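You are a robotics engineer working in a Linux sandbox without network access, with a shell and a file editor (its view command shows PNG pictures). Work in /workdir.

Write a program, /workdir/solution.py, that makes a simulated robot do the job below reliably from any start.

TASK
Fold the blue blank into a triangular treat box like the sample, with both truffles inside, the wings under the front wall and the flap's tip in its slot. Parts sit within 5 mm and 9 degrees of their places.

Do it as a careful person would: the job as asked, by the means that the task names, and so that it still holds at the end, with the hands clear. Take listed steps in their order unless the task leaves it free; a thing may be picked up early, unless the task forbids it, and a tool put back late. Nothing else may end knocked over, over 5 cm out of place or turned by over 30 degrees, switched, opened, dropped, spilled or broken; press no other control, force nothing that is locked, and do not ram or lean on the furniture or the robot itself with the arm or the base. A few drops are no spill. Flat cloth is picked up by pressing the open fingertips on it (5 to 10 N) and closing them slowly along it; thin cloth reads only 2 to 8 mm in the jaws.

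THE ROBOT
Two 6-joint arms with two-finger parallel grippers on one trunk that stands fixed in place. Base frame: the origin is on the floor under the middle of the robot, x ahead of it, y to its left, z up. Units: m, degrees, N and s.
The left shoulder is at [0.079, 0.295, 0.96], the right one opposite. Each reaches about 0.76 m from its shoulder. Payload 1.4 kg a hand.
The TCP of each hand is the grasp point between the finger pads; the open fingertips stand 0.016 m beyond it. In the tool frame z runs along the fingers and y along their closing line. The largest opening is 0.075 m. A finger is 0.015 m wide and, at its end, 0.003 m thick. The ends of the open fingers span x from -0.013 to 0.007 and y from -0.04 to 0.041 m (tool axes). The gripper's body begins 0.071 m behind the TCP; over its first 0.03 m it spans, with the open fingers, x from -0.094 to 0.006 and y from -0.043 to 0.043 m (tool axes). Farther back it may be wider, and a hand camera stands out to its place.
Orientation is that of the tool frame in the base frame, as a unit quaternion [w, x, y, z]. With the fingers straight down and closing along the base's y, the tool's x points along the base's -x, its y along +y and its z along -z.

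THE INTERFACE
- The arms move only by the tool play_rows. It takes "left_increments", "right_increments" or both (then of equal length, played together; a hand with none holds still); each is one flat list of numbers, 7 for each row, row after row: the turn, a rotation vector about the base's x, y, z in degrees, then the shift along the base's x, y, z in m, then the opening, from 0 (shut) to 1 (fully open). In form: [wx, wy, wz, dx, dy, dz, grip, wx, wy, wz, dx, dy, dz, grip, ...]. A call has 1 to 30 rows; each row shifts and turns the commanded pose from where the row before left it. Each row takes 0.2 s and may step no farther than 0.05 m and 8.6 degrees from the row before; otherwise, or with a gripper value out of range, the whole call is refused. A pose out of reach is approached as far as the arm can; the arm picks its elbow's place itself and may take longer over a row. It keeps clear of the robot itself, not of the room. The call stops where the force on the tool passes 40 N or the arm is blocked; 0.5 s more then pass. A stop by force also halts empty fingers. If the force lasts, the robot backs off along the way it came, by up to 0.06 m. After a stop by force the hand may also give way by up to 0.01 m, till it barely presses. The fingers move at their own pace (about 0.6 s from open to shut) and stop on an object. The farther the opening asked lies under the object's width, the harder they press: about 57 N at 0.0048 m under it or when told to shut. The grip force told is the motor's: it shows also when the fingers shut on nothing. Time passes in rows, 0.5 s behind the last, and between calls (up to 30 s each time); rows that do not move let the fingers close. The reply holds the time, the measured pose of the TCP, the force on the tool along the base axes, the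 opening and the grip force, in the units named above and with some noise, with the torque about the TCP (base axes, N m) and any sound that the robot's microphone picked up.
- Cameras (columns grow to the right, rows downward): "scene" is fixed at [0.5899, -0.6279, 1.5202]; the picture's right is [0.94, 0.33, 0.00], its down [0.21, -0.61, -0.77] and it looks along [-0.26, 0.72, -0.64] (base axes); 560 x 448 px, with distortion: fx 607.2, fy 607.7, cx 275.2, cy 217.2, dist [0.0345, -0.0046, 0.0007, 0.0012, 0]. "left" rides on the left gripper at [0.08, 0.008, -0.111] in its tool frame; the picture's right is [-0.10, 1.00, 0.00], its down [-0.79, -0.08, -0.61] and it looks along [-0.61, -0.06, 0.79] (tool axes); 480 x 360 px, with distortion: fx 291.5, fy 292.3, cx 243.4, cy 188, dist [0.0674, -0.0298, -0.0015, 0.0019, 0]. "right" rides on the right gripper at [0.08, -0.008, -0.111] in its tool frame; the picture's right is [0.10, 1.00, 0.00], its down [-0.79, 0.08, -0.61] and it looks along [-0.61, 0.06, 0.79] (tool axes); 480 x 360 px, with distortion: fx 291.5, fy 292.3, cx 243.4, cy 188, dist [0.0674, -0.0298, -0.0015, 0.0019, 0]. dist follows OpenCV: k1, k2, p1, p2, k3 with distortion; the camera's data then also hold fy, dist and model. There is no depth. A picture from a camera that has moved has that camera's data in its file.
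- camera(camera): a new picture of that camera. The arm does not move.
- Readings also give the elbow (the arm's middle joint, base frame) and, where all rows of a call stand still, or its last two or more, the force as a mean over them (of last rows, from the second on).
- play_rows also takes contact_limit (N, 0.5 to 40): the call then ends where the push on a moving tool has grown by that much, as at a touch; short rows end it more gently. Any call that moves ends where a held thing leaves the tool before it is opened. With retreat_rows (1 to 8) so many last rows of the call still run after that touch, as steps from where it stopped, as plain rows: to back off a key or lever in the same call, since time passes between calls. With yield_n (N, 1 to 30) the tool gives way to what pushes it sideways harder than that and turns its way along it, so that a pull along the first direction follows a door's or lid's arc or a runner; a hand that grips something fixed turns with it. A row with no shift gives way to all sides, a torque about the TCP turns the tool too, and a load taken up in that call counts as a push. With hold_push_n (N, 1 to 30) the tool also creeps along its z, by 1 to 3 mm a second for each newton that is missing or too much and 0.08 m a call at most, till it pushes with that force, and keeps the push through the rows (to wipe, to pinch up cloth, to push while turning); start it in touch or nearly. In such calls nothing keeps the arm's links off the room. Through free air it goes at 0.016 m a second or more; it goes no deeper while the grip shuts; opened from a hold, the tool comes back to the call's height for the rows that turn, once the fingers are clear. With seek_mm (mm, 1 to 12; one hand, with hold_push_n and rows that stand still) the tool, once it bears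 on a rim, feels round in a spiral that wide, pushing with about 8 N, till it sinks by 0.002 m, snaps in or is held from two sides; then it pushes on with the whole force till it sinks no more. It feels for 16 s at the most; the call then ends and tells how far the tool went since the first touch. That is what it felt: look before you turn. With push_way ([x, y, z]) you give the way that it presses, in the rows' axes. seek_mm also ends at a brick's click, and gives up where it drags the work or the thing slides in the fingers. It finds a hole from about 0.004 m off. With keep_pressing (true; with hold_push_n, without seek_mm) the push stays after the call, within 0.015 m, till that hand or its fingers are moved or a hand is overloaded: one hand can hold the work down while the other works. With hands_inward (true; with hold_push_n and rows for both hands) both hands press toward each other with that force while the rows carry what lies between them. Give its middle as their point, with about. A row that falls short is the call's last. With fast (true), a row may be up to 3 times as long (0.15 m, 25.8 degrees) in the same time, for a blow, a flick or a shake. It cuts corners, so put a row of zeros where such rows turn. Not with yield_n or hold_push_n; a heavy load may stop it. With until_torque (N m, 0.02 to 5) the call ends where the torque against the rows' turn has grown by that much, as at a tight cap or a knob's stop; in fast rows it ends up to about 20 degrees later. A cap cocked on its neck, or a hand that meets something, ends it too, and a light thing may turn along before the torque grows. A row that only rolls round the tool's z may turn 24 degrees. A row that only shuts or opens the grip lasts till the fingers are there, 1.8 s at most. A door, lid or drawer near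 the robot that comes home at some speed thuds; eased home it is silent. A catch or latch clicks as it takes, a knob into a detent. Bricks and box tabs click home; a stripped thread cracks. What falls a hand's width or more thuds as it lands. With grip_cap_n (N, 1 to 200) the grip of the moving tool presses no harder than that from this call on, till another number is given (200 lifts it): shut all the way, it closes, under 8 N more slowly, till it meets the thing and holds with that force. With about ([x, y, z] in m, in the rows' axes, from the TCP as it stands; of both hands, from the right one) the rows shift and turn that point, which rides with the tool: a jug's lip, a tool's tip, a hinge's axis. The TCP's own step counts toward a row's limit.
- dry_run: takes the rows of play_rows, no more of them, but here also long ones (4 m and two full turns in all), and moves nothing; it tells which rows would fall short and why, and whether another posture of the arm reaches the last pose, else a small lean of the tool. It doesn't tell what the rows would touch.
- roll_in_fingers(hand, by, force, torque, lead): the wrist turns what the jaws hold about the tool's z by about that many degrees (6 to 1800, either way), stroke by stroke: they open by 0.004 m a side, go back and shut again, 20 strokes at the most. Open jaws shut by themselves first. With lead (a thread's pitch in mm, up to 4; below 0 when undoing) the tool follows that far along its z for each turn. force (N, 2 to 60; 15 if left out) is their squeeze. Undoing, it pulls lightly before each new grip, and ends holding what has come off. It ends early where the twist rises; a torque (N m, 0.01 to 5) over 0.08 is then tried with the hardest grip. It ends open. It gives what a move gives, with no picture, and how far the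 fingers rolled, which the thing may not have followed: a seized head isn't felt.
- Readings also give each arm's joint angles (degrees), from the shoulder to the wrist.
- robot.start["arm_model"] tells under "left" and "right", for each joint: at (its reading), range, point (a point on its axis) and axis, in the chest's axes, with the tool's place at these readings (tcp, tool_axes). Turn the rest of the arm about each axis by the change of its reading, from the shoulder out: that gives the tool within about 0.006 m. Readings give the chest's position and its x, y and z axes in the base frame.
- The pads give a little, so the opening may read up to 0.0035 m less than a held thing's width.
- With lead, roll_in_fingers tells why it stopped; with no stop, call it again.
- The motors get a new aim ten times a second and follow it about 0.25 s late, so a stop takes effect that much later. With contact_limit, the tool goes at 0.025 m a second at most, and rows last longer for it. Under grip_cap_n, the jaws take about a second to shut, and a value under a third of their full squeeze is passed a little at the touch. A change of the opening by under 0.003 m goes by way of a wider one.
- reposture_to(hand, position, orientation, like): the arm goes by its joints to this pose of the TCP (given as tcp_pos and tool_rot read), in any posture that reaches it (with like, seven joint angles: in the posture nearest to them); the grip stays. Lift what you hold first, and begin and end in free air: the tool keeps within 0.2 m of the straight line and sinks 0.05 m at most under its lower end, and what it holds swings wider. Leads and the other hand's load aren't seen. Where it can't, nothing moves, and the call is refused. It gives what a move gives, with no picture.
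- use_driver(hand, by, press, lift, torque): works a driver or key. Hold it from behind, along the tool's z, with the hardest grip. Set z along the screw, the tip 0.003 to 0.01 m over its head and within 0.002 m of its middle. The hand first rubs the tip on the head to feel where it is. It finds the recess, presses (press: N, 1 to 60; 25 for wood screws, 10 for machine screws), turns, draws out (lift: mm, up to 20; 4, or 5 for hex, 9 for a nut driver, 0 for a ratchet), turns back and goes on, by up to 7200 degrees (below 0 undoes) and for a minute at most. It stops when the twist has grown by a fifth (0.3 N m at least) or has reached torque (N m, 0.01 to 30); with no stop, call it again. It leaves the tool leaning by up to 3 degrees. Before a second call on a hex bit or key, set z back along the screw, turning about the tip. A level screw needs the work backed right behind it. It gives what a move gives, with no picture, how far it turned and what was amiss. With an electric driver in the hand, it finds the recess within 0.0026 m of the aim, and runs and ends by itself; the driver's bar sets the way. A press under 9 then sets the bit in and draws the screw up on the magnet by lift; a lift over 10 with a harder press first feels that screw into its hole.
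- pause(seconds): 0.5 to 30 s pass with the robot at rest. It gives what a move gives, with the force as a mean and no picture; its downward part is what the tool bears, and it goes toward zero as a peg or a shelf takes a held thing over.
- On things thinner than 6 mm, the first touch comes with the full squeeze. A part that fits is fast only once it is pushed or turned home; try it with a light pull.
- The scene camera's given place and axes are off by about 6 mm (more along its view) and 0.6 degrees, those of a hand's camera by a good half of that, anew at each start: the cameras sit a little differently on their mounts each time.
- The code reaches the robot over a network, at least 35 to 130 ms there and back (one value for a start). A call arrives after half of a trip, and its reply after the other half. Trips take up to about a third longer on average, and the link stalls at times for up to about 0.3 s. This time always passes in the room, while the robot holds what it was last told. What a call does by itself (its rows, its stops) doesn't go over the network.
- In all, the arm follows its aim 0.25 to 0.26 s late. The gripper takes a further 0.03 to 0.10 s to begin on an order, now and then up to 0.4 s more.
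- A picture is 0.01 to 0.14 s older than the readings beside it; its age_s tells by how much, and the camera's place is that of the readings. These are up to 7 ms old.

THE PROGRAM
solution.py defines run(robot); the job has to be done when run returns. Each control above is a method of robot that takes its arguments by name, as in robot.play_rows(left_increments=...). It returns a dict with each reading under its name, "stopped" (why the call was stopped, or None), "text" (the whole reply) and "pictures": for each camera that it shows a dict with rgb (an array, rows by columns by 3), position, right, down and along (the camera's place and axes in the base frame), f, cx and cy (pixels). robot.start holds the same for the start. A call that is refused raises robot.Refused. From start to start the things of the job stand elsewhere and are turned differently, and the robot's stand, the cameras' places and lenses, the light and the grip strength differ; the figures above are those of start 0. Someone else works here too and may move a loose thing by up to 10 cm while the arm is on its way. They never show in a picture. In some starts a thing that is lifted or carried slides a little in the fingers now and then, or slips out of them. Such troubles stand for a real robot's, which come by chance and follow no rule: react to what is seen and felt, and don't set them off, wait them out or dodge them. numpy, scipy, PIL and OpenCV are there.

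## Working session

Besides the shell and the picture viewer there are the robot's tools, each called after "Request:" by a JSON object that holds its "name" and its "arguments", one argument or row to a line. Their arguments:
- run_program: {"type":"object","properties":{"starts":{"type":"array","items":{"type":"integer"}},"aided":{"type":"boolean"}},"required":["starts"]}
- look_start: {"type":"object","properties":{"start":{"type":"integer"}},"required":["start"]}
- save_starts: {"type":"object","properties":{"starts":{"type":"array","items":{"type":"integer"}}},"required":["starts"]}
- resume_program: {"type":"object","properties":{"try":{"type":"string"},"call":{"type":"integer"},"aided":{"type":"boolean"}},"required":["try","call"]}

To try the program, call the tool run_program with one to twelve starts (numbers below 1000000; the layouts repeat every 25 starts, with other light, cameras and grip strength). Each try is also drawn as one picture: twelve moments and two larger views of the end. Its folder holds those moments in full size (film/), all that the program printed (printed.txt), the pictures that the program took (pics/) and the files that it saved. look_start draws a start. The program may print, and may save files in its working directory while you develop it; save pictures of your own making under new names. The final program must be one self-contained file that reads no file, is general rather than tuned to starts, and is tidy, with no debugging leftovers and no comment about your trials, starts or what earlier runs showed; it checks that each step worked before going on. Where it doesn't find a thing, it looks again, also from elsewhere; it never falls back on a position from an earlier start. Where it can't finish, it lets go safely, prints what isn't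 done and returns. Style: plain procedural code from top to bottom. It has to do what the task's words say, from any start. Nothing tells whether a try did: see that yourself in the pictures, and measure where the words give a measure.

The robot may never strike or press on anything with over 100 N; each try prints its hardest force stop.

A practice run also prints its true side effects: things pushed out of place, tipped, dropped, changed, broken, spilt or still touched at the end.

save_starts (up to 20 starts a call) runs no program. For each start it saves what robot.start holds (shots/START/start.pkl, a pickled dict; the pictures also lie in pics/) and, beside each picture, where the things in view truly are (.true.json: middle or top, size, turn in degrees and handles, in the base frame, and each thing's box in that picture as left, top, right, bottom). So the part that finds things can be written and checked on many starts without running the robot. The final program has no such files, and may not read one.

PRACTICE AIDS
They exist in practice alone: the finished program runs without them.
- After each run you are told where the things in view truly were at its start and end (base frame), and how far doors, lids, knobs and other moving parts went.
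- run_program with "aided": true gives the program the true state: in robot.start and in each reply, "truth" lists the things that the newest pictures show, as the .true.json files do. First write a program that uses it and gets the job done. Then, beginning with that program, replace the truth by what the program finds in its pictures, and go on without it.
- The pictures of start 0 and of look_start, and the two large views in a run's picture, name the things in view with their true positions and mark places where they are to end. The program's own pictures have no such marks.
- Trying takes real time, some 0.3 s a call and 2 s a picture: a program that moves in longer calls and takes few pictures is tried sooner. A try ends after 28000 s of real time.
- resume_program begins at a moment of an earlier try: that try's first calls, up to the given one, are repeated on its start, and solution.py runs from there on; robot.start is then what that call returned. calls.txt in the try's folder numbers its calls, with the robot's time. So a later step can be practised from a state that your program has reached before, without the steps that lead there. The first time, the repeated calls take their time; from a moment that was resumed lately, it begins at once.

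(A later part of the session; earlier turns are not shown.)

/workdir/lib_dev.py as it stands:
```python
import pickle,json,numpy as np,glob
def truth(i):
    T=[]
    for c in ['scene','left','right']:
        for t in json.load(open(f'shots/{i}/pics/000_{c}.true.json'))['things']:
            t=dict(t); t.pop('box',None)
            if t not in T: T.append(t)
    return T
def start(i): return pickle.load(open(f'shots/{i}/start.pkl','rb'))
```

Request:
{"name": "run_program", "arguments": {
  "starts": [218,219,220,221,222,223,224,225,226,227],
  "aided": false
}}

```text
start 218: the program ran to its end; ended at 898 s after 503 calls; force stops 0; side effects: none; picture: runs/111_start218/film.png
truly, at the start (base frame, m): blue box blank middle [0.523, 0.042, 0.751], turned 5.0 degrees; gold truffle middle [0.515, -0.201, 0.764], turned -98.0 degrees; gold truffle middle [0.496, -0.293, 0.764], turned 64.0 degrees; finished sample box middle [0.553, 0.325, 0.782], turned -58.0 degrees; ruler middle [0.47, -0.63, 0.751], turned -10.0 degrees; blue box blank tip middle [0.509, 0.196, 0.751], turned to 0.0 degrees (shut 90.0, open 0.0); blue box blank flap middle [0.512, 0.165, 0.751], turned to 0.0 degrees (shut 120.0, open 0.0); truffle dish middle [0.506, -0.25, 0.754], turned -109.0 degrees; blue box blank back middle [0.517, 0.113, 0.751], turned to 0.0 degrees (shut 120.0, open 0.0); long blue card offcut middle [0.661, 0.321, 0.75], its own corners [[0.635, 0.373, 0.75], [0.66, 0.282, 0.75], [0.686, 0.306, 0.75], [0.686, 0.306, 0.75]], 100% lying open
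truly, at the end (base frame, m): blue box blank middle [0.485, 0.054, 0.751], turned -31.0 degrees; finished sample box middle [0.553, 0.325, 0.782], turned -58.0 degrees; truffle dish middle [0.506, -0.25, 0.754], turned -109.0 degrees; ruler middle [0.47, -0.63, 0.751], turned -10.0 degrees; blue box blank left end middle [0.443, 0.079, 0.77], turned to 93.4 degrees (shut 90.0, open 0.0); blue box blank back middle [0.493, 0.068, 0.782], turned to 120.5 degrees (shut 120.0, open 0.0); blue box blank flap middle [0.479, 0.045, 0.798], turned to 120.1 degrees (shut 120.0, open 0.0); blue box blank front middle [0.475, 0.038, 0.78], turned to 119.5 degrees (shut 120.0, open 0.0); kitchen scale tare button middle [0.654, -0.665, 0.769], slid to -0.0 (shut 0.0, open 0.002)
truly, parts that move: blue box blank tip turns from 90 (shut) to 0 (open) degrees: 0 at the start, 0 to 172 on the way, 95 at the end; blue box blank flap turns from 120 (shut) to 0 (open) degrees: 0 at the start, -5.3 to 120.1 on the way, 120.1 at the end; blue box blank back turns from 120 (shut) to 0 (open) degrees: 0 at the start, 0 to 120.7 on the way, 120.5 at the end; blue box blank front turns from 120 (shut) to 0 (open) degrees: 0 at the start, 0 to 120.4 on the way, 119.5 at the end; strip of glue dots on the roll turns from 45 (shut) to -60 (open) degrees: -0 at the start, -0 to -0 on the way, -0 at the end; blue box blank left wing turns from 90 (shut) to 0 (open) degrees: 0 at the start, -1.5 to 154.7 on the way, 86.9 at the end; blue box blank left end turns from 90 (shut) to 0 (open) degrees: 0 at the start, 0 to 163.6 on the way, 93.4 at the end; blue box blank right wing turns from 90 (shut) to 0 (open) degrees: 0 at the start, -1.2 to 153.7 on the way, 87.7 at the end
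The box is shut with both truffles inside.

start 219: the program ran to its end; ended at 961 s after 525 calls; force stops 0; side effects: none; picture: runs/111_start219/film.png
truly, at the start (base frame, m): blue box blank middle [0.496, 0.051, 0.751], turned -17.0 degrees; gold truffle middle [0.51, -0.156, 0.764], turned -83.0 degrees; gold truffle middle [0.505, -0.204, 0.764], turned -127.0 degrees; ruler middle [0.47, -0.58, 0.751], turned -10.0 degrees; finished sample box middle [0.491, 0.404, 0.782], turned -68.0 degrees; kitchen scale tare button middle [0.654, -0.615, 0.769], slid to -0.0 (shut 0.0, open 0.002); blue box blank tip middle [0.542, 0.2, 0.751], turned to 0.0 degrees (shut 90.0, open 0.0); blue box blank flap middle [0.532, 0.17, 0.751], turned to 0.0 degrees (shut 120.0, open 0.0)
truly, at the end (base frame, m): blue box blank middle [0.471, 0.052, 0.751], turned -31.0 degrees; finished sample box middle [0.491, 0.404, 0.782], turned -68.0 degrees; ruler middle [0.47, -0.58, 0.751], turned -10.0 degrees; truffle dish middle [0.513, -0.185, 0.754], turned -83.0 degrees; long blue card offcut middle [0.661, 0.371, 0.75], its own corners [[0.635, 0.423, 0.75], [0.66, 0.332, 0.75], [0.686, 0.356, 0.75], [0.686, 0.356, 0.75]], 100% lying open; blue box blank left end middle [0.429, 0.077, 0.77], turned to 93.1 degrees (shut 90.0, open 0.0); kitchen scale tare button middle [0.654, -0.615, 0.769], slid to -0.0 (shut 0.0, open 0.002); blue box blank back middle [0.48, 0.066, 0.782], turned to 120.5 degrees (shut 120.0, open 0.0); blue box blank flap middle [0.466, 0.043, 0.798], turned to 120.7 degrees (shut 120.0, open 0.0); blue box blank front middle [0.462, 0.036, 0.78], turned to 120.4 degrees (shut 120.0, open 0.0); strip of glue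 dots on the roll middle [0.752, -0.34, 0.763], turned to -0.0 degrees (shut 45.0, open -60.0)
truly, parts that move: kitchen scale tare button slides from 0 (shut) to 2 (open) mm: -0 at the start, -0 to -0 on the way, -0 at the end; blue box blank tip turns from 90 (shut) to 0 (open) degrees: 0 at the start, 0 to 172 on the way, 97.8 at the end; blue box blank flap turns from 120 (shut) to 0 (open) degrees: 0 at the start, -1.8 to 120.8 on the way, 120.7 at the end; strip of glue dots on the roll turns from 45 (shut) to -60 (open) degrees: -0 at the start, -0 to -0 on the way, -0 at the end; blue box blank front turns from 120 (shut) to 0 (open) degrees: 0 at the start, 0 to 120.4 on the way, 120.4 at the end; blue box blank right wing turns from 90 (shut) to 0 (open) degrees: 0 at the start, -4 to 155.4 on the way, 88.9 at the end; blue box blank right end turns from 90 (shut) to 0 (open) degrees: 0 at the start, 0 to 166.3 on the way, 91.8 at the end; blue box blank left wing turns from 90 (shut) to 0 (open) degrees: 0 at the start, -4 to 154.4 on the way, 88.2 at the end
putting the truffles in: the truffle is not where it was
The box is shut with both truffles inside.

start 220: the program ran to its end; ended at 843 s after 467 calls; force stops 1, the hardest at 40 N; side effects: none; picture: runs/111_start220/film.png
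truly, at the start (base frame, m): blue box blank middle [0.555, 0.146, 0.751], turned 6.0 degrees; gold truffle middle [0.469, -0.09, 0.764], turned -86.0 degrees; gold truffle middle [0.473, -0.148, 0.764], turned -86.0 degrees; ruler middle [0.47, -0.53, 0.751], turned -10.0 degrees; blue box blank left wing middle [0.475, 0.112, 0.751], turned to 0.0 degrees (shut 90.0, open 0.0); blue box blank left end middle [0.486, 0.139, 0.751], turned to 0.0 degrees (shut 90.0, open 0.0); blue box blank back middle [0.548, 0.217, 0.751], turned to 0.0 degrees (shut 120.0, open 0.0); blue box blank flap middle [0.543, 0.27, 0.751], turned to 0.0 degrees (shut 120.0, open 0.0); blue box blank front middle [0.562, 0.077, 0.751], turned to 0.0 degrees (shut 120.0, open 0.0); blue box blank tip middle [0.54, 0.301, 0.751], turned to 0.0 degrees (shut 90.0, open 0.0); truffle dish middle [0.471, -0.119, 0.754], turned -86.0 degrees; blue box blank right end middle [0.624, 0.153, 0.751], turned to 0.0 degrees (shut 90.0, open 0.0); blue box blank right wing middle [0.639, 0.128, 0.751], turned to 0.0 degrees (shut 90.0, open 0.0)
truly, at the end (base frame, m): blue box blank middle [0.497, 0.147, 0.751], turned -24.0 degrees; ruler middle [0.47, -0.53, 0.751], turned -10.0 degrees; finished sample box middle [0.584, 0.413, 0.782], turned -90.0 degrees; blue box blank left end middle [0.452, 0.168, 0.77], turned to 92.0 degrees (shut 90.0, open 0.0); blue box blank back middle [0.504, 0.162, 0.782], turned to 120.3 degrees (shut 120.0, open 0.0); blue box blank flap middle [0.493, 0.138, 0.798], turned to 120.8 degrees (shut 120.0, open 0.0); blue box blank front middle [0.49, 0.131, 0.78], turned to 120.4 degrees (shut 120.0, open 0.0); truffle dish middle [0.471, -0.119, 0.754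], turned -86.0 degrees; long blue card offcut middle [0.661, 0.421, 0.75], its own corners [[0.635, 0.473, 0.75], [0.66, 0.382, 0.75], [0.686, 0.406, 0.75], [0.686, 0.406, 0.75]], 100% lying open; blue box blank right end middle [0.542, 0.127, 0.77], turned to 93.0 degrees (shut 90.0, open 0.0); kitchen scale tare button middle [0.654, -0.565, 0.769], slid to -0.0 (shut 0.0, open 0.002)
truly, parts that move: blue box blank left wing turns from 90 (shut) to 0 (open) degrees: 0 at the start, -5 to 157 on the way, 88.8 at the end; blue box blank left end turns from 90 (shut) to 0 (open) degrees: 0 at the start, 0 to 166.6 on the way, 92 at the end; blue box blank back turns from 120 (shut) to 0 (open) degrees: 0 at the start, 0 to 120.6 on the way, 120.3 at the end; blue box blank flap turns from 120 (shut) to 0 (open) degrees: 0 at the start, -8.5 to 120.8 on the way, 120.8 at the end; blue box blank front turns from 120 (shut) to 0 (open) degrees: 0 at the start, 0 to 120.4 on the way, 120.4 at the end; blue box blank tip turns from 90 (shut) to 0 (open) degrees: 0 at the start, 0 to 172 on the way, 97.3 at the end; blue box blank right end turns from 90 (shut) to 0 (open) degrees: 0 at the start, 0 to 167.2 on the way, 93 at the end; blue box blank right wing turns from 90 (shut) to 0 (open) degrees: 0 at the start, -7.4 to 151.5 on the way, 88.3 at the end
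folding the ends: the arm was stopped in row 1 (left hand): the force on the tool passed its limit at 40 N (the readings are from after the stop); the commanded pose is now the measured one
The box is shut with both truffles inside.

start 221: the program ran to its end; ended at 1343 s after 655 calls; force stops 0; side effects: none; picture: runs/111_start221/film.png
truly, at the start (base frame, m): blue box blank middle [0.474, 0.194, 0.751], turned 12.0 degrees; gold truffle middle [0.445, -0.05, 0.764], turned -36.0 degrees; gold truffle middle [0.449, -0.126, 0.764], turned -93.0 degrees; blue box blank left end middle [0.406, 0.18, 0.751], turned to 0.0 degrees (shut 90.0, open 0.0); blue box blank left wing middle [0.399, 0.152, 0.751], turned to 0.0 degrees (shut 90.0, open 0.0); blue box blank back middle [0.459, 0.264, 0.751], turned to 0.0 degrees (shut 120.0, open 0.0); ruler middle [0.42, -0.48, 0.751], turned -10.0 degrees; blue box blank front middle [0.488, 0.127, 0.751], turned to 0.0 degrees (shut 120.0, open 0.0); blue box blank flap middle [0.448, 0.316, 0.751], turned to 0.0 degrees (shut 120.0, open 0.0); blue box blank tip middle [0.442, 0.346, 0.751], turned to 0.0 degrees (shut 90.0, open 0.0); blue box blank right end middle [0.542, 0.209, 0.751], turned to 0.0 degrees (shut 90.0, open 0.0); blue box blank right wing middle [0.56, 0.185, 0.751], turned to 0.0 degrees (shut 90.0, open 0.0); truffle dish middle [0.451, -0.097, 0.754], turned -93.0 degrees; base of the mint box middle [0.673, 0.193, 0.774], turned to -0.0 degrees (shut 0.0, open 19.0); kitchen scale tare button middle [0.604, -0.515, 0.769], slid to -0.0 (shut 0.0, open 0.002); right side of the mint box middle [0.677, 0.158, 0.766], turned to 0.0 degrees (shut 0.0, open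 19.0)
truly, at the end (base frame, m): blue box blank middle [0.469, 0.181, 0.751], turned -29.0 degrees; gold truffle middle [0.463, 0.199, 0.761], turned -100.0 degrees; gold truffle middle [0.48, 0.178, 0.761], turned 24.0 degrees; ruler middle [0.42, -0.48, 0.751], turned -10.0 degrees; blue box blank tip middle [0.493, 0.223, 0.848], turned to 79.7 degrees (shut 90.0, open 0.0); blue box blank flap middle [0.501, 0.239, 0.826], turned to 62.6 degrees (shut 120.0, open 0.0); finished sample box middle [0.529, 0.477, 0.782], turned -110.0 degrees; blue box blank left end middle [0.426, 0.206, 0.77], turned to 90.5 degrees (shut 90.0, open 0.0); blue box blank back middle [0.496, 0.229, 0.781], turned to 57.3 degrees (shut 120.0, open 0.0); blue box blank left wing middle [0.422, 0.182, 0.781], turned to 54.3 degrees (shut 90.0, open 0.0); blue box blank front middle [0.443, 0.134, 0.779], turned to 55.7 degrees (shut 120.0, open 0.0); blue box blank right wing middle [0.493, 0.148, 0.777], turned to 85.0 degrees (shut 90.0, open 0.0); kitchen scale tare button middle [0.604, -0.515, 0.769], slid to -0.0 (shut 0.0, open 0.002); blue box blank right end middle [0.512, 0.158, 0.77], turned to 95.0 degrees (shut 90.0, open 0.0); truffle dish middle [0.451, -0.097, 0.754], turned -93.0 degrees; kitchen scale middle [0.69, -0.46, 0.759], turned -90.0 degrees
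truly, parts that move: blue box blank left end turns from 90 (shut) to 0 (open) degrees: 0 at the start, 0 to 166 on the way, 90.5 at the end; blue box blank left wing turns from 90 (shut) to 0 (open) degrees: 0 at the start, -2.5 to 101.1 on the way, 54.3 at the end; blue box blank back turns from 120 (shut) to 0 (open) degrees: 0 at the start, 0 to 120.7 on the way, 57.3 at the end; blue box blank front turns from 120 (shut) to 0 (open) degrees: 0 at the start, 0 to 120.6 on the way, 55.7 at the end; blue box blank flap turns from 120 (shut) to 0 (open) degrees: 0 at the start, -1 to 111.3 on the way, 62.6 at the end; blue box blank tip turns from 90 (shut) to 0 (open) degrees: 0 at the start, 0 to 172 on the way, 79.7 at the end; blue box blank right end turns from 90 (shut) to 0 (open) degrees: 0 at the start, 0 to 167.1 on the way, 95 at the end; blue box blank right wing turns from 90 (shut) to 0 (open) degrees: 0 at the start, -7.5 to 159.8 on the way, 85 at the end
folding the ends: the arm was stopped in row 6 (left hand): the held thing left the tool; the commanded pose is now the measured one
folding the left wing: the fingers missed the left wing
setting the right end upright: the blank's next place is out of reach
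setting the right end upright: the blank's next place is out of reach
setting the right end upright: the blank's next place is out of reach
setting the right end upright: the blank's next place is out of reach
shutting the box: the blank is not where it was
shutting the box: the blank is not where it was
The box is not finished; 2 of 2 truffles are inside. Stopped while shutting the box: it did not work in 8 tries.

start 222: the program ran to its end; ended at 831 s after 451 calls; force stops 0; side effects: none; picture: runs/111_start222/film.png
truly, at the start (base frame, m): blue box blank middle [0.48, 0.201, 0.751], turned -25.0 degrees; gold truffle middle [0.503, -0.043, 0.764], turned -109.0 degrees; gold truffle middle [0.506, -0.092, 0.764], turned 47.0 degrees; ruler middle [0.47, -0.48, 0.751], turned -10.0 degrees; finished sample box middle [0.501, 0.5, 0.782], turned -94.0 degrees; blue box blank tip middle [0.545, 0.343, 0.751], turned to 0.0 degrees (shut 90.0, open 0.0); blue box blank flap middle [0.532, 0.314, 0.751], turned to 0.0 degrees (shut 120.0, open 0.0); blue box blank left end middle [0.417, 0.23, 0.751], turned to 0.0 degrees (shut 90.0, open 0.0); blue box blank left wing middle [0.394, 0.211, 0.751], turned to 0.0 degrees (shut 90.0, open 0.0); blue box blank back middle [0.51, 0.266, 0.751], turned to 0.0 degrees (shut 120.0, open 0.0); kitchen scale tare button middle [0.654, -0.515, 0.769], slid to -0.0 (shut 0.0, open 0.002); long blue card offcut middle [0.661, 0.471, 0.75], its own corners [[0.635, 0.523, 0.75], [0.66, 0.432, 0.75], [0.686, 0.456, 0.75], [0.686, 0.456, 0.75]], 100% lying open
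truly, at the end (base frame, m): blue box blank middle [0.441, 0.165, 0.751], turned -22.0 degrees; ruler middle [0.47, -0.48, 0.751], turned -10.0 degrees; finished sample box middle [0.501, 0.5, 0.782], turned -94.0 degrees; blue box blank left end middle [0.396, 0.184, 0.77], turned to 92.3 degrees (shut 90.0, open 0.0); blue box blank back middle [0.447, 0.181, 0.782], turned to 120.5 degrees (shut 120.0, open 0.0); blue box blank flap middle [0.438, 0.156, 0.798], turned to 120.8 degrees (shut 120.0, open 0.0); blue box blank front middle [0.435, 0.149, 0.78], turned to 120.4 degrees (shut 120.0, open 0.0); blue box blank right end middle [0.487, 0.147, 0.77], turned to 91.6 degrees (shut 90.0, open 0.0); kitchen scale tare button middle [0.654, -0.515, 0.769], slid to -0.0 (shut 0.0, open 0.002); long blue card offcut middle [0.661, 0.471, 0.75], its own corners [[0.635, 0.523, 0.75], [0.66, 0.432, 0.75], [0.686, 0.456, 0.75], [0.686, 0.456, 0.75]], 100% lying open; truffle dish middle [0.493, -0.07, 0.754], turned -109.0 degrees
truly, parts that move: blue box blank tip turns from 90 (shut) to 0 (open) degrees: 0 at the start, 0 to 172 on the way, 92.3 at the end; blue box blank flap turns from 120 (shut) to 0 (open) degrees: 0 at the start, -3.2 to 120.8 on the way, 120.8 at the end; blue box blank left end turns from 90 (shut) to 0 (open) degrees: 0 at the start, 0 to 167.3 on the way, 92.3 at the end; blue box blank left wing turns from 90 (shut) to 0 (open) degrees: 0 at the start, -7.9 to 150.1 on the way, 88.5 at the end; blue box blank back turns from 120 (shut) to 0 (open) degrees: 0 at the start, 0 to 120.5 on the way, 120.5 at the end; kitchen scale tare button slides from 0 (shut) to 2 (open) mm: -0 at the start, -0 to -0 on the way, -0 at the end; strip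 of glue dots on the roll turns from 45 (shut) to -60 (open) degrees: -0 at the start, -0 to -0 on the way, -0 at the end; blue box blank right end turns from 90 (shut) to 0 (open) degrees: 0 at the start, 0 to 166.6 on the way, 91.6 at the end
putting the truffles in: the arm was stopped in row 4 (right hand): the held thing left the tool; the commanded pose is now the measured one
The box is shut with both truffles inside.

start 223: the program ran to its end; ended at 949 s after 541 calls; force stops 0; side effects: none; picture: runs/111_start223/film.png
truly, at the start (base frame, m): blue box blank middle [0.483, 0.168, 0.751], turned 17.0 degrees; gold truffle middle [0.516, -0.05, 0.764], turned -89.0 degrees; gold truffle middle [0.498, -0.12, 0.764], turned 5.0 degrees; blue box blank left end middle [0.416, 0.148, 0.751], turned to 0.0 degrees (shut 90.0, open 0.0); blue box blank left wing middle [0.412, 0.119, 0.751], turned to 0.0 degrees (shut 90.0, open 0.0); blue box blank back middle [0.462, 0.236, 0.751], turned to 0.0 degrees (shut 120.0, open 0.0); blue box blank flap middle [0.446, 0.287, 0.751], turned to 0.0 degrees (shut 120.0, open 0.0); blue box blank tip middle [0.437, 0.317, 0.751], turned to 0.0 degrees (shut 90.0, open 0.0); blue box blank front middle [0.503, 0.102, 0.751], turned to 0.0 degrees (shut 120.0, open 0.0); blue box blank right end middle [0.549, 0.189, 0.751], turned to 0.0 degrees (shut 90.0, open 0.0); ruler middle [0.47, -0.48, 0.751], turned -10.0 degrees; blue box blank right wing middle [0.569, 0.167, 0.751], turned to 0.0 degrees (shut 90.0, open 0.0); finished sample box middle [0.5, 0.495, 0.782], turned -111.0 degrees; truffle dish middle [0.517, -0.079, 0.754], turned -89.0 degrees; base of the mint box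 middle [0.723, 0.193, 0.774], turned to -0.0 degrees (shut 0.0, open 19.0); right side of the mint box middle [0.727, 0.158, 0.766], turned to 0.0 degrees (shut 0.0, open 19.0)
truly, at the end (base frame, m): blue box blank middle [0.462, 0.156, 0.751], turned -19.0 degrees; finished sample box middle [0.5, 0.495, 0.782], turned -111.0 degrees; ruler middle [0.47, -0.48, 0.751], turned -10.0 degrees; blue box blank left end middle [0.416, 0.173, 0.77], turned to 93.4 degrees (shut 90.0, open 0.0); blue box blank back middle [0.467, 0.172, 0.782], turned to 120.6 degrees (shut 120.0, open 0.0); blue box blank flap middle [0.458, 0.147, 0.798], turned to 119.6 degrees (shut 120.0, open 0.0); blue box blank front middle [0.456, 0.139, 0.78], turned to 119.4 degrees (shut 120.0, open 0.0); blue box blank right end middle [0.509, 0.14, 0.77], turned to 89.9 degrees (shut 90.0, open 0.0); long blue card offcut middle [0.661, 0.471, 0.75], its own corners [[0.635, 0.523, 0.75], [0.66, 0.432, 0.75], [0.686, 0.456, 0.75], [0.686, 0.456, 0.75]], 100% lying open; kitchen scale tare button middle [0.654, -0.515, 0.769], slid to -0.0 (shut 0.0, open 0.002); truffle dish middle [0.515, -0.08, 0.754], turned -91.0 degrees; blue card snippet middle [0.684, -0.22, 0.75], turned -70.0 degrees
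truly, parts that move: blue box blank left end turns from 90 (shut) to 0 (open) degrees: 0 at the start, 0 to 166.6 on the way, 93.4 at the end; blue box blank left wing turns from 90 (shut) to 0 (open) degrees: 0 at the start, -5 to 156.7 on the way, 86.9 at the end; blue box blank back turns from 120 (shut) to 0 (open) degrees: 0 at the start, -0.1 to 120.6 on the way, 120.6 at the end; blue box blank flap turns from 120 (shut) to 0 (open) degrees: 0 at the start, -7.4 to 119.6 on the way, 119.6 at the end; blue box blank tip turns from 90 (shut) to 0 (open) degrees: 0 at the start, 0 to 172 on the way, 96.3 at the end; blue box blank front turns from 120 (shut) to 0 (open) degrees: 0 at the start, 0 to 120.4 on the way, 119.4 at the end; blue box blank right end turns from 90 (shut) to 0 (open) degrees: 0 at the start, 0 to 166.7 on the way, 89.9 at the end; blue box blank right wing turns from 90 (shut) to 0 (open) degrees: 0 at the start, -5.3 to 154 on the way, 88.6 at the end
putting the truffles in: the arm was stopped in row 5 (right hand): the held thing left the tool; the commanded pose is now the measured one
The box is shut with both truffles inside.

start 224: the program ran to its end; ended at 803 s after 447 calls; force stops 0; side effects: none; picture: runs/111_start224/film.png
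truly, at the start (base frame, m): blue box blank middle [0.493, 0.107, 0.751], turned 4.0 degrees; gold truffle middle [0.501, -0.094, 0.764], turned -108.0 degrees; gold truffle middle [0.482, -0.149, 0.764], turned -108.0 degrees; ruler middle [0.47, -0.53, 0.751], turned -10.0 degrees; finished sample box middle [0.508, 0.442, 0.782], turned -101.0 degrees; blue box blank tip middle [0.481, 0.262, 0.751], turned to 0.0 degrees (shut 90.0, open 0.0); blue box blank flap middle [0.484, 0.231, 0.751], turned to 0.0 degrees (shut 120.0, open 0.0); blue box blank back middle [0.488, 0.178, 0.751], turned to 0.0 degrees (shut 120.0, open 0.0); blue box blank left end middle [0.424, 0.102, 0.751], turned to 0.0 degrees (shut 90.0, open 0.0); long blue card offcut middle [0.661, 0.421, 0.75], its own corners [[0.635, 0.473, 0.75], [0.66, 0.382, 0.75], [0.686, 0.406, 0.75], [0.686, 0.406, 0.75]], 100% lying open; kitchen scale tare button middle [0.654, -0.565, 0.769], slid to -0.0 (shut 0.0, open 0.002)
truly, at the end (base frame, m): blue box blank middle [0.453, 0.089, 0.751], turned -28.0 degrees; ruler middle [0.47, -0.53, 0.751], turned -10.0 degrees; blue box blank left end middle [0.41, 0.112, 0.77], turned to 91.9 degrees (shut 90.0, open 0.0); blue box blank back middle [0.461, 0.103, 0.782], turned to 120.5 degrees (shut 120.0, open 0.0); blue box blank flap middle [0.448, 0.08, 0.798], turned to 120.7 degrees (shut 120.0, open 0.0); blue box blank front middle [0.444, 0.073, 0.78], turned to 120.3 degrees (shut 120.0, open 0.0); truffle dish middle [0.491, -0.122, 0.754], turned -108.0 degrees; kitchen scale tare button middle [0.654, -0.565, 0.769], slid to -0.0 (shut 0.0, open 0.002)
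truly, parts that move: blue box blank tip turns from 90 (shut) to 0 (open) degrees: 0 at the start, 0 to 172 on the way, 95.2 at the end; blue box blank flap turns from 120 (shut) to 0 (open) degrees: 0 at the start, -5.2 to 120.7 on the way, 120.7 at the end; blue box blank back turns from 120 (shut) to 0 (open) degrees: 0 at the start, 0 to 120.6 on the way, 120.5 at the end; blue box blank left end turns from 90 (shut) to 0 (open) degrees: 0 at the start, 0 to 167 on the way, 91.9 at the end; kitchen scale tare button slides from 0 (shut) to 2 (open) mm: -0 at the start, -0 to -0 on the way, -0 at the end; strip of glue dots on the roll turns from 45 (shut) to -60 (open) degrees: -0 at the start, -0 to -0 on the way, -0 at the end; blue box blank front turns from 120 (shut) to 0 (open) degrees: 0 at the start, 0 to 120.4 on the way, 120.3 at the end; blue box blank left wing turns from 90 (shut) to 0 (open) degrees: 0 at the start, -6.8 to 156 on the way, 88.5 at the end
raising the back: the arm was stopped in row 10 (left hand): the held thing left the tool; the commanded pose is now the measured one
The box is shut with both truffles inside.

start 225: the program ran to its end; ended at 770 s after 439 calls; force stops 0; side effects: none; picture: runs/111_start225/film.png
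truly, at the start (base frame, m): blue box blank middle [0.469, 0.188, 0.751], turned 14.0 degrees; gold truffle middle [0.432, 0.002, 0.764], turned -72.0 degrees; gold truffle middle [0.45, -0.053, 0.764], turned -72.0 degrees; ruler middle [0.42, -0.43, 0.751], turned -10.0 degrees; blue box blank left end middle [0.402, 0.172, 0.751], turned to 0.0 degrees (shut 90.0, open 0.0); blue box blank left wing middle [0.396, 0.143, 0.751], turned to 0.0 degrees (shut 90.0, open 0.0); blue box blank back middle [0.451, 0.257, 0.751], turned to 0.0 degrees (shut 120.0, open 0.0); blue box blank flap middle [0.438, 0.309, 0.751], turned to 0.0 degrees (shut 120.0, open 0.0); blue box blank tip middle [0.431, 0.339, 0.751], turned to 0.0 degrees (shut 90.0, open 0.0); blue box blank front middle [0.486, 0.121, 0.751], turned to 0.0 degrees (shut 120.0, open 0.0); blue box blank right end middle [0.536, 0.206, 0.751], turned to 0.0 degrees (shut 90.0, open 0.0); blue box blank right wing middle [0.555, 0.183, 0.751], turned to 0.0 degrees (shut 90.0, open 0.0); truffle dish middle [0.441, -0.025, 0.754], turned -72.0 degrees; finished sample box middle [0.482, 0.538, 0.782], turned -120.0 degrees; base of the mint box middle [0.673, 0.243, 0.774], turned to -0.0 degrees (shut 0.0, open 19.0); right side of the mint box middle [0.677, 0.208, 0.766], turned to 0.0 degrees (shut 0.0, open 19.0)
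truly, at the end (base frame, m): blue box blank middle [0.46, 0.167, 0.751], turned -20.0 degrees; ruler middle [0.42, -0.43, 0.751], turned -10.0 degrees; finished sample box middle [0.482, 0.538, 0.782], turned -120.0 degrees; blue box blank left end middle [0.415, 0.184, 0.77], turned to 94.1 degrees (shut 90.0, open 0.0); blue box blank back middle [0.466, 0.183, 0.782], turned to 120.6 degrees (shut 120.0, open 0.0); blue box blank flap middle [0.457, 0.158, 0.798], turned to 120.3 degrees (shut 120.0, open 0.0); kitchen scale tare button middle [0.604, -0.465, 0.769], slid to -0.0 (shut 0.0, open 0.002); blue box blank front middle [0.454, 0.15, 0.78], turned to 119.7 degrees (shut 120.0, open 0.0); blue box blank right end middle [0.506, 0.151, 0.77], turned to 93.1 degrees (shut 90.0, open 0.0); kitchen scale middle [0.69, -0.41, 0.759], turned -90.0 degrees; base of the mint box middle [0.673, 0.243, 0.774], turned to -0.0 degrees (shut 0.0, open 19.0); taped front base flap of the blue box middle [0.699, 0.311, 0.77], turned to 0.1 degrees (shut 90.0, open 0.0); back base flap of the blue box middle [0.699, 0.344, 0.754], turned to -0.1 degrees (shut 90.0, open 0.0); right side of the mint box middle [0.677, 0.208, 0.766], turned to 0.0 degrees (shut 0.0, open 19.0); right base tab of the blue box middle [0.725, 0.304, 0.774], turned to 90.0 degrees (shut 90.0, open 0.0); front of the mint box middle [0.696, 0.221, 0.78], turned to -0.0 degrees (shut 0.0, open 19.0)
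truly, parts that move: blue box blank left end turns from 90 (shut) to 0 (open) degrees: 0 at the start, 0 to 165 on the way, 94.1 at the end; blue box blank left wing turns from 90 (shut) to 0 (open) degrees: 0 at the start, -3.3 to 155.6 on the way, 86.7 at the end; blue box blank back turns from 120 (shut) to 0 (open) degrees: 0 at the start, 0 to 120.6 on the way, 120.6 at the end; blue box blank flap turns from 120 (shut) to 0 (open) degrees: 0 at the start, -6.2 to 120.3 on the way, 120.3 at the end; blue box blank tip turns from 90 (shut) to 0 (open) degrees: 0 at the start, 0 to 172 on the way, 96.7 at the end; blue box blank front turns from 120 (shut) to 0 (open) degrees: 0 at the start, 0 to 120.4 on the way, 119.7 at the end; blue box blank right end turns from 90 (shut) to 0 (open) degrees: 0 at the start, 0 to 167.6 on the way, 93.1 at the end; blue box blank right wing turns from 90 (shut) to 0 (open) degrees: 0 at the start, -9.9 to 155.5 on the way, 87.2 at the end
The box is shut with both truffles inside.

start 226: the program ran to its end; ended at 911 s after 518 calls; force stops 1, the hardest at 40 N; side effects: none; picture: runs/111_start226/film.png
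truly, at the start (base frame, m): blue box blank middle [0.524, 0.085, 0.751], turned 20.0 degrees; gold truffle middle [0.521, -0.147, 0.764], turned -111.0 degrees; gold truffle middle [0.518, -0.2, 0.764], turned 156.0 degrees; truffle dish middle [0.511, -0.174, 0.754], turned -111.0 degrees; blue box blank left end middle [0.459, 0.062, 0.751], turned to 0.0 degrees (shut 90.0, open 0.0); blue box blank left wing middle [0.456, 0.033, 0.751], turned to 0.0 degrees (shut 90.0, open 0.0); blue box blank flap middle [0.482, 0.202, 0.751], turned to 0.0 degrees (shut 120.0, open 0.0); blue box blank tip middle [0.472, 0.232, 0.751], turned to 0.0 degrees (shut 90.0, open 0.0); blue box blank back middle [0.5, 0.152, 0.751], turned to 0.0 degrees (shut 120.0, open 0.0); blue box blank front middle [0.547, 0.02, 0.751], turned to 0.0 degrees (shut 120.0, open 0.0); blue box blank right end middle [0.589, 0.109, 0.751], turned to 0.0 degrees (shut 90.0, open 0.0); blue box blank right wing middle [0.611, 0.088, 0.751], turned to 0.0 degrees (shut 90.0, open 0.0); ruler middle [0.52, -0.58, 0.751], turned -10.0 degrees; finished sample box middle [0.576, 0.419, 0.782], turned -93.0 degrees
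truly, at the end (base frame, m): blue box blank middle [0.492, 0.086, 0.751], turned -30.0 degrees; ruler middle [0.52, -0.58, 0.751], turned -10.0 degrees; truffle dish middle [0.511, -0.174, 0.754], turned -111.0 degrees; blue box blank left end middle [0.449, 0.11, 0.77], turned to 91.7 degrees (shut 90.0, open 0.0); blue box blank back middle [0.5, 0.1, 0.782], turned to 120.5 degrees (shut 120.0, open 0.0); blue box blank flap middle [0.487, 0.077, 0.798], turned to 120.7 degrees (shut 120.0, open 0.0); blue box blank front middle [0.483, 0.07, 0.78], turned to 120.2 degrees (shut 120.0, open 0.0); kitchen scale tare button middle [0.704, -0.615, 0.769], slid to -0.0 (shut 0.0, open 0.002)
truly, parts that move: blue box blank left end turns from 90 (shut) to 0 (open) degrees: 0 at the start, 0 to 166.1 on the way, 91.7 at the end; blue box blank left wing turns from 90 (shut) to 0 (open) degrees: 0 at the start, -3.6 to 153 on the way, 88.6 at the end; blue box blank flap turns from 120 (shut) to 0 (open) degrees: 0 at the start, -4.5 to 120.7 on the way, 120.7 at the end; blue box blank tip turns from 90 (shut) to 0 (open) degrees: 0 at the start, 0 to 172 on the way, 92.7 at the end; blue box blank back turns from 120 (shut) to 0 (open) degrees: 0 at the start, -0.3 to 120.6 on the way, 120.5 at the end; blue box blank front turns from 120 (shut) to 0 (open) degrees: 0 at the start, 0 to 120.4 on the way, 120.2 at the end; blue box blank right end turns from 90 (shut) to 0 (open) degrees: 0 at the start, 0 to 167.1 on the way, 91.7 at the end; blue box blank right wing turns from 90 (shut) to 0 (open) degrees: 0 at the start, -6.8 to 154.6 on the way, 88.6 at the end
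folding the ends: the arm was stopped in row 8 (left hand): the force on the tool passed its limit at 40 N (the readings are from after the stop); the commanded pose is now the measured one
The box is shut with both truffles inside.

start 227: the program ran to its end; ended at 856 s after 478 calls; force stops 0; side effects: none; picture: runs/111_start227/film.png
truly, at the start (base frame, m): blue box blank middle [0.497, 0.161, 0.751], turned -24.0 degrees; gold truffle middle [0.423, -0.058, 0.764], turned -75.0 degrees; gold truffle middle [0.436, -0.099, 0.764], turned -81.0 degrees; ruler middle [0.42, -0.48, 0.751], turned -10.0 degrees; blue box blank left wing middle [0.411, 0.17, 0.751], turned to 0.0 degrees (shut 90.0, open 0.0); blue box blank left end middle [0.434, 0.189, 0.751], turned to 0.0 degrees (shut 90.0, open 0.0); blue box blank front middle [0.469, 0.098, 0.751], turned to 0.0 degrees (shut 120.0, open 0.0); blue box blank back middle [0.526, 0.226, 0.751], turned to 0.0 degrees (shut 120.0, open 0.0); truffle dish middle [0.431, -0.071, 0.754], turned -81.0 degrees; blue box blank right end middle [0.561, 0.133, 0.751], turned to 0.0 degrees (shut 90.0, open 0.0); blue box blank right wing middle [0.562, 0.103, 0.751], turned to 0.0 degrees (shut 90.0, open 0.0); blue box blank flap middle [0.548, 0.274, 0.751], turned to 0.0 degrees (shut 120.0, open 0.0); blue box blank tip middle [0.561, 0.303, 0.751], turned to 0.0 degrees (shut 90.0, open 0.0); kitchen scale tare button middle [0.604, -0.515, 0.769], slid to -0.0 (shut 0.0, open 0.002); base of the mint box middle [0.673, 0.193, 0.774], turned to -0.0 degrees (shut 0.0, open 19.0); right side of the mint box middle [0.677, 0.158, 0.766], turned to 0.0 degrees (shut 0.0, open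 19.0)
truly, at the end (base frame, m): blue box blank middle [0.481, 0.161, 0.751], turned -27.0 degrees; ruler middle [0.42, -0.48, 0.751], turned -10.0 degrees; blue box blank left end middle [0.438, 0.184, 0.77], turned to 92.8 degrees (shut 90.0, open 0.0); blue box blank back middle [0.489, 0.176, 0.782], turned to 120.5 degrees (shut 120.0, open 0.0); blue box blank flap middle [0.477, 0.152, 0.798], turned to 120.8 degrees (shut 120.0, open 0.0); blue box blank front middle [0.473, 0.145, 0.78], turned to 120.4 degrees (shut 120.0, open 0.0); kitchen scale tare button middle [0.604, -0.515, 0.769], slid to -0.0 (shut 0.0, open 0.002); back base flap of the blue box middle [0.699, 0.294, 0.754], turned to -0.1 degrees (shut 90.0, open 0.0); taped front base flap of the blue box middle [0.699, 0.261, 0.77], turned to 0.1 degrees (shut 90.0, open 0.0); kitchen scale middle [0.69, -0.46, 0.759], turned -90.0 degrees; truffle dish middle [0.431, -0.071, 0.754], turned -81.0 degrees; base of the mint box middle [0.673, 0.193, 0.774], turned to -0.0 degrees (shut 0.0, open 19.0); left base tab of the blue box middle [0.725, 0.3, 0.767], turned to 90.2 degrees (shut 90.0, open 0.0); right base tab of the blue box middle [0.725, 0.254, 0.774], turned to 90.0 degrees (shut 90.0, open 0.0); left side of the blue box middle [0.748, 0.312, 0.774], turned to 1.6 degrees (shut -95.0, open 0.0); right side of the mint box middle [0.677, 0.158, 0.766], turned to 0.0 degrees (shut 0.0, open 19.0)
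truly, parts that move: blue box blank left wing turns from 90 (shut) to 0 (open) degrees: 0 at the start, -3.3 to 155.2 on the way, 88.4 at the end; blue box blank left end turns from 90 (shut) to 0 (open) degrees: 0 at the start, 0 to 166.2 on the way, 92.8 at the end; blue box blank front turns from 120 (shut) to 0 (open) degrees: 0 at the start, 0 to 120.5 on the way, 120.4 at the end; blue box blank back turns from 120 (shut) to 0 (open) degrees: 0 at the start, 0 to 120.6 on the way, 120.5 at the end; blue box blank right end turns from 90 (shut) to 0 (open) degrees: 0 at the start, 0 to 166.3 on the way, 92.6 at the end; blue box blank right wing turns from 90 (shut) to 0 (open) degrees: 0 at the start, -3.9 to 151.1 on the way, 88.5 at the end; blue box blank flap turns from 120 (shut) to 0 (open) degrees: 0 at the start, 0 to 120.9 on the way, 120.8 at the end; blue box blank tip turns from 90 (shut) to 0 (open) degrees: 0 at the start, 0 to 172 on the way, 97.4 at the end
The box is shut with both truffles inside.
```

```bash
cd /workdir && cat runs/111_start221/printed.txt | head -20; awk '$4=="camera"{printf "%s(%d) ", $1, $2}' runs/111_start221/calls.txt; echo; grep -v -E "play_rows$|camera$" runs/111_start221/calls.txt | head; cat pic.py; cat rp.py | head -40
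```

```text
folding the ends: the arm was stopped in row 6 (left hand): the held thing left the tool; the commanded pose is now the measured one
folding the left wing: the fingers missed the left wing
setting the right end upright: the blank's next place is out of reach
setting the right end upright: the blank's next place is out of reach
setting the right end upright: the blank's next place is out of reach
setting the right end upright: the blank's next place is out of reach
shutting the box: the blank is not where it was
shutting the box: the blank is not where it was
The box is not finished; 2 of 2 truffles are inside. Stopped while shutting the box: it did not work in 8 tries.
3(4) 5(6) 8(10) 10(13) 13(16) 15(20) 17(23) 19(26) 21(29) 24(38) 26(42) 29(51) 31(54) 44(80) 46(83) 58(108) 60(111) 74(137) 76(141) 79(149) 81(151) 93(176) 95(179) 103(196) 105(198) 107(202) 116(220) 118(222) 120(224) 129(241) 131(244) 142(263) 144(266) 155(285) 157(287) 165(303) 167(306) 177(323) 179(326) 181(330) 191(350) 193(357) 195(363) 197(367) 204(382) 206(387) 208(391) 219(409) 221(413) 233(439) 235(445) 237(450) 239(454) 247(471) 249(478) 251(482) 260(499) 262(504) 264(507) 266(509) 272(516) 282(533) 283(535) 285(538) 287(542) 295(557) 297(561) 299(563) 310(581) 311(582) 313(584) 319(591) 327(605) 328(605) 330(609) 332(615) 341(634) 343(639) 346(644) 349(650) 352(656) 355(662) 357(667) 367(683) 369(688) 372(697) 374(700) 376(703) 378(706) 386(719) 397(746) 400(754) 402(757) 406(761) 414(776) 422(790) 424(794) 426(796) 430(801) 439(819) 449(837) 452(846) 455(856) 459(869) 466(880) 476(903) 479(912) 483(926) 486(932) 502(966) 505(975) 509(988) 516(1000) 527(1025) 530(1035) 534(1047) 537(1053) 562(1100) 565(1109) 569(1123) 576(1134) 585(1157) 588(1166) 592(1179) 595(1185) 601(1197) 604(1208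) 607(1219) 615(1233) 617(1239) 620(1248) 624(1255) 633(1278) 636(1288) 640(1301) 643(1308) 649(1322) 652(1332) 
import sys,glob,cv2,numpy as np
# pic.py run cols scale call...
run=sorted(glob.glob('runs/'+sys.argv[1]+'*'))[-1]
f=[x for x in sorted(glob.glob(run+'/pics/*.png'),key=lambda x:int(x.split('/')[-1].split('_')[0])) if '/000_' not in x]
calls=[int(l.split()[0]) for l in open(run+'/calls.txt') if l.strip().endswith('camera')]
m=dict(zip(calls[::-1],f[::-1]))
cols=int(sys.argv[2]); sc=float(sys.argv[3]); W,H=int(480*sc),int(360*sc); ims=[]
for c in map(int,sys.argv[4:]):
    im=cv2.resize(cv2.imread(m[c]),(W,H),interpolation=cv2.INTER_CUBIC if sc>1 else cv2.INTER_AREA)
    cv2.putText(im,str(c),(3,14),0,0.5,(0,255,255),1); ims.append(im)
while len(ims)%cols: ims.append(ims[0]*0)
cv2.imwrite('a.png',np.vstack([np.hstack(ims[i:i+cols]) for i in range(0,len(ims),cols)]))
"""offline replay helpers for pictures of a final-build run"""
import runpy,glob,json,cv2,numpy as np,subprocess,sys
from lib_dev import start
src=''.join(open('/workdir/p2/%s.py'%n).read()+'\n' for n in 'a_geom b_vis c_ctl d_fold d_shut d_fill e_job z_dev'.split())
G={}; exec(compile(src,'dev','exec'),G); S=G['state']; G['print']=print
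globals().update({k:v for k,v in G.items() if k not in('__builtins__','print','run')})
def pics(run):
    run=sorted(glob.glob('/workdir/runs/'+run+'*'))[-1]
    f=[x for x in sorted(glob.glob(run+'/pics/*.png'),key=lambda x:int(x.split('/')[-1].split('_')[0])) if '/000_' not in x]
    calls=[int(l.split()[0]) for l in open(run+'/calls.txt') if l.strip().endswith('camera')]
    return dict(zip(calls[::-1],f[::-1]))
def load(f):
    p=json.load(open(f[:-3]+'json')); p['rgb']=cv2.imread(f)[...,::-1].copy(); return p
class R:
    def __init__(s,i): s.start=start(i)
    def camera(s,camera): return {'pictures':{camera:s.pic}}
def setup(i):
    r=R(i); S.clear(); G['_set_up'](r); return r
def see(r,f,width=75):
    h='left' if 'left' in f else 'right'; r.pic=load(f); a=S[h]
    pose=camera_pose(r.pic)@inv(a['mount_read'])
    q=np.radians([heading(h,pose[:3,3])[0],40,70,70,90,0])
    for p in between(forward(a,q),pose,100,15): q=inverse(a,p,q)
    a['q']=a['aim']=a['command']=q; a['width']=width; S.pop('fits',None)
    ok=G['_look'](h); fits=S.pop('fits',[]); f=([f for f in fits if f['x'] is S['estimate']] or fits or [None])[-1]
    return h,ok,f
```

View /workdir/runs/111_start221/film.png

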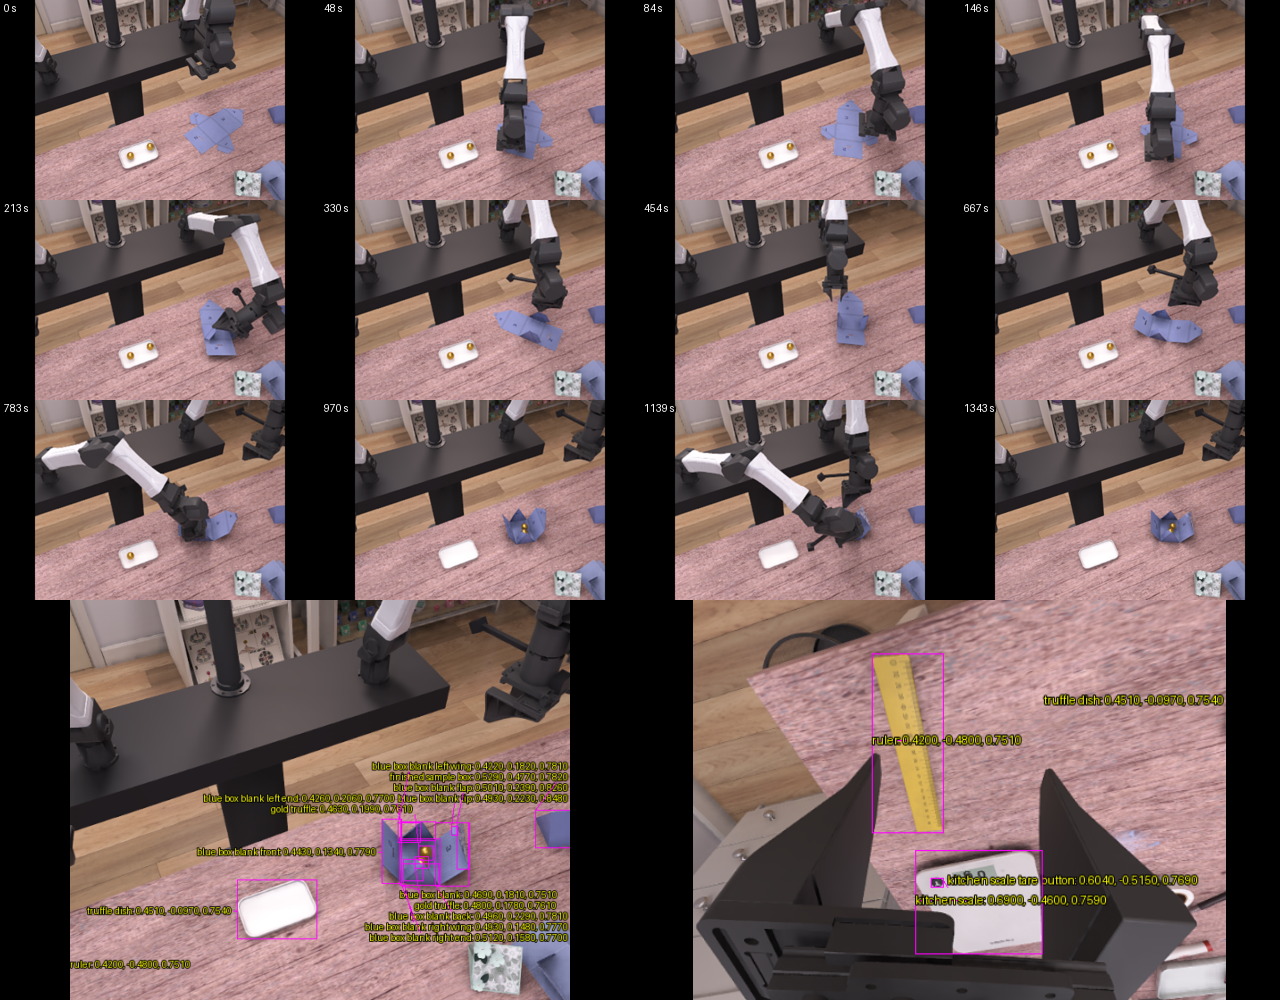

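```bash
cd /workdir && python3 pic.py 111_start221 4 0.8 181 191 193 195 197 204 206 208 219 221 233 235 237 239 247 249
```

```text
(no output)
```

View /workdir/a.png

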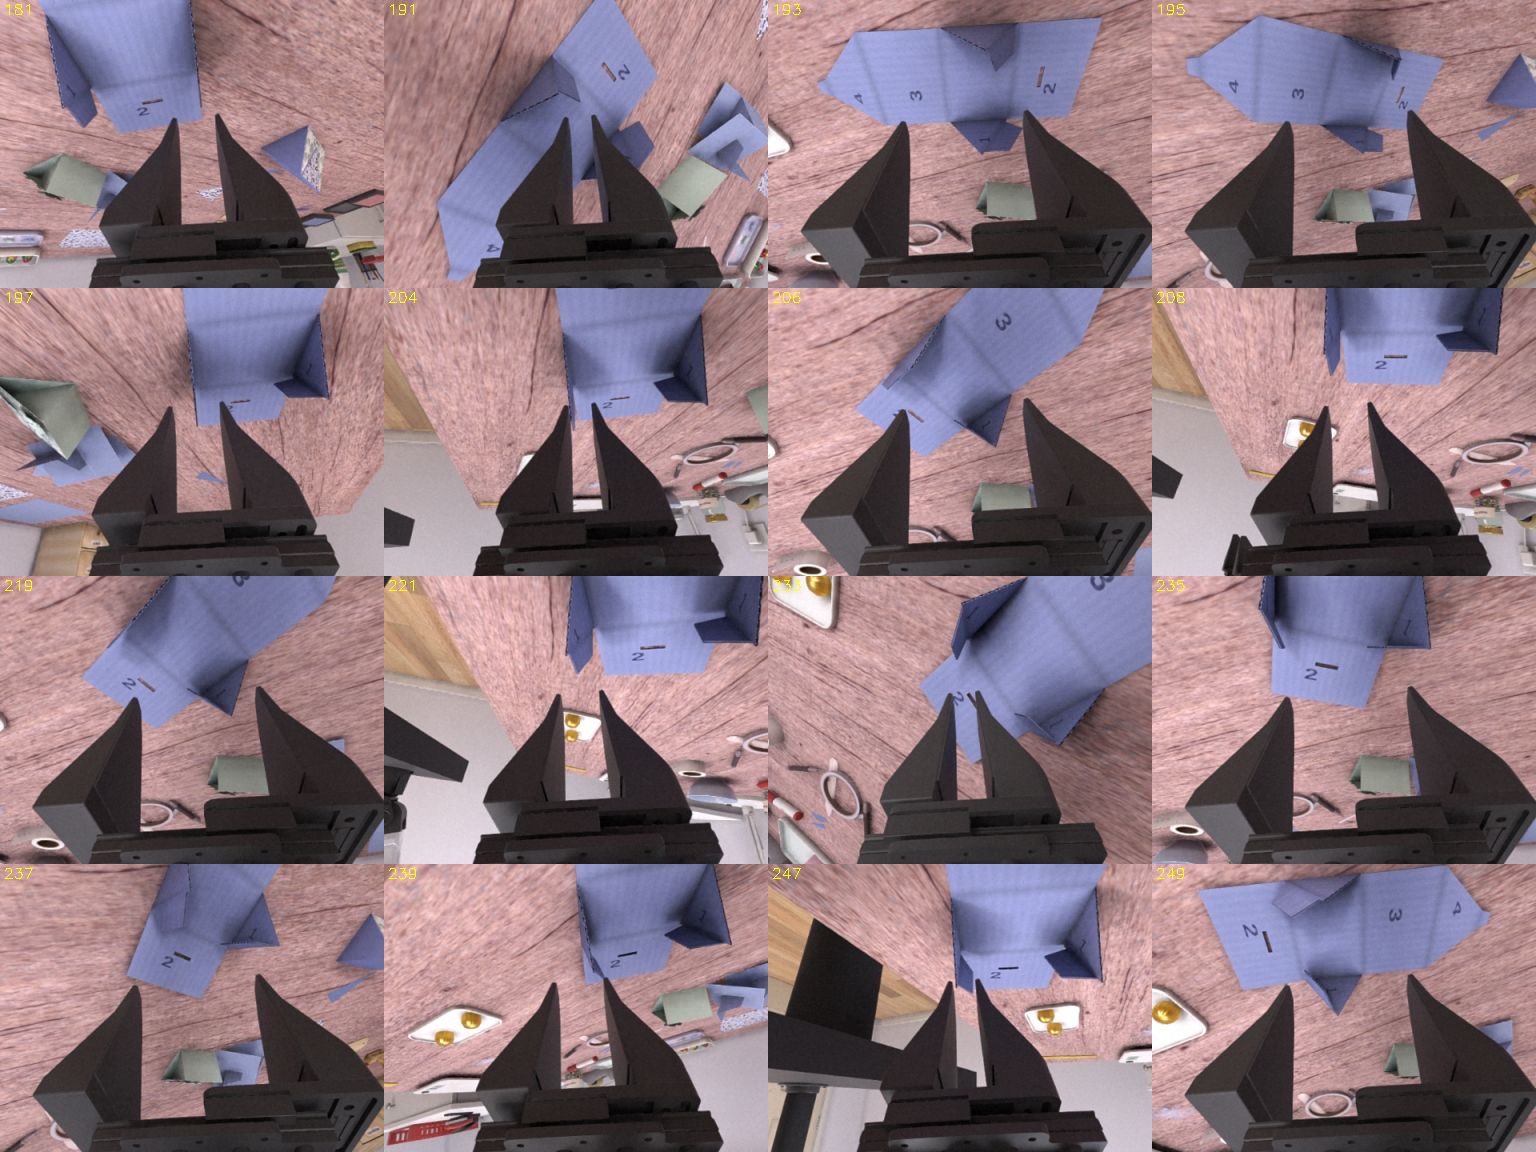

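```bash
cd /workdir && ls shots | tr '\n' ' ' | tail -c 300; ls t3*.py; grep -l "from rp" *.py; cat lib_dev.py | head -30; cat t36.py 2>/dev/null | head -40
```

```text
0 1 10 102 107 11 12 13 14 15 16 17 18 19 2 20 21 212 22 23 24 25 26 27 28 29 3 30 31 32 33 34 35 36 37 38 39 4 5 6 7 8 9 t3.py
t30.py
t31.py
t32.py
t33.py
t34.py
t35.py
t36.py
t37.py
t38.py
t10.py
t11.py
t12.py
t13.py
t7.py
t8.py
t9.py
import pickle,json,numpy as np,glob
def truth(i):
    T=[]
    for c in ['scene','left','right']:
        for t in json.load(open(f'shots/{i}/pics/000_{c}.true.json'))['things']:
            t=dict(t); t.pop('box',None)
            if t not in T: T.append(t)
    return T
def start(i): return pickle.load(open(f'shots/{i}/start.pkl','rb'))
import glob,re,collections
res=[]
for run in sorted(glob.glob('runs/08[7-9]_*')+glob.glob('runs/09[0-8]_*')+glob.glob('runs/103_*')):
    try: log=open(run+'/log.txt').read()
    except: continue
    if 'CHECKPOINT found' not in log: continue
    L=log.split('CHECKPOINT ends')[0].split('\n'); ang={'Lend':0,'Rend':0}; lifted=None
    for i,l in enumerate(L):
        if l.startswith('  around') and min(ang.values())<55:
            low=[a for a in ang.values() if 8<a<55]
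            nxt=' '.join(L[i+1:i+4])
            if low and ('folded' in nxt or 'missed' in nxt or 'did not get' in nxt): res.append((min(low),'folded' in nxt,run[5:]))
        for k in ang:
            m=re.search(k+r'=(-?\d+)',l)
            if m: ang[k]=int(m.group(1))
c=collections.defaultdict(list)
for a,ok,r in res: c[a].append('+' if ok else '-')
print(' '.join('%d:%s'%(a,''.join(c[a])) for a in sorted(c)))
```

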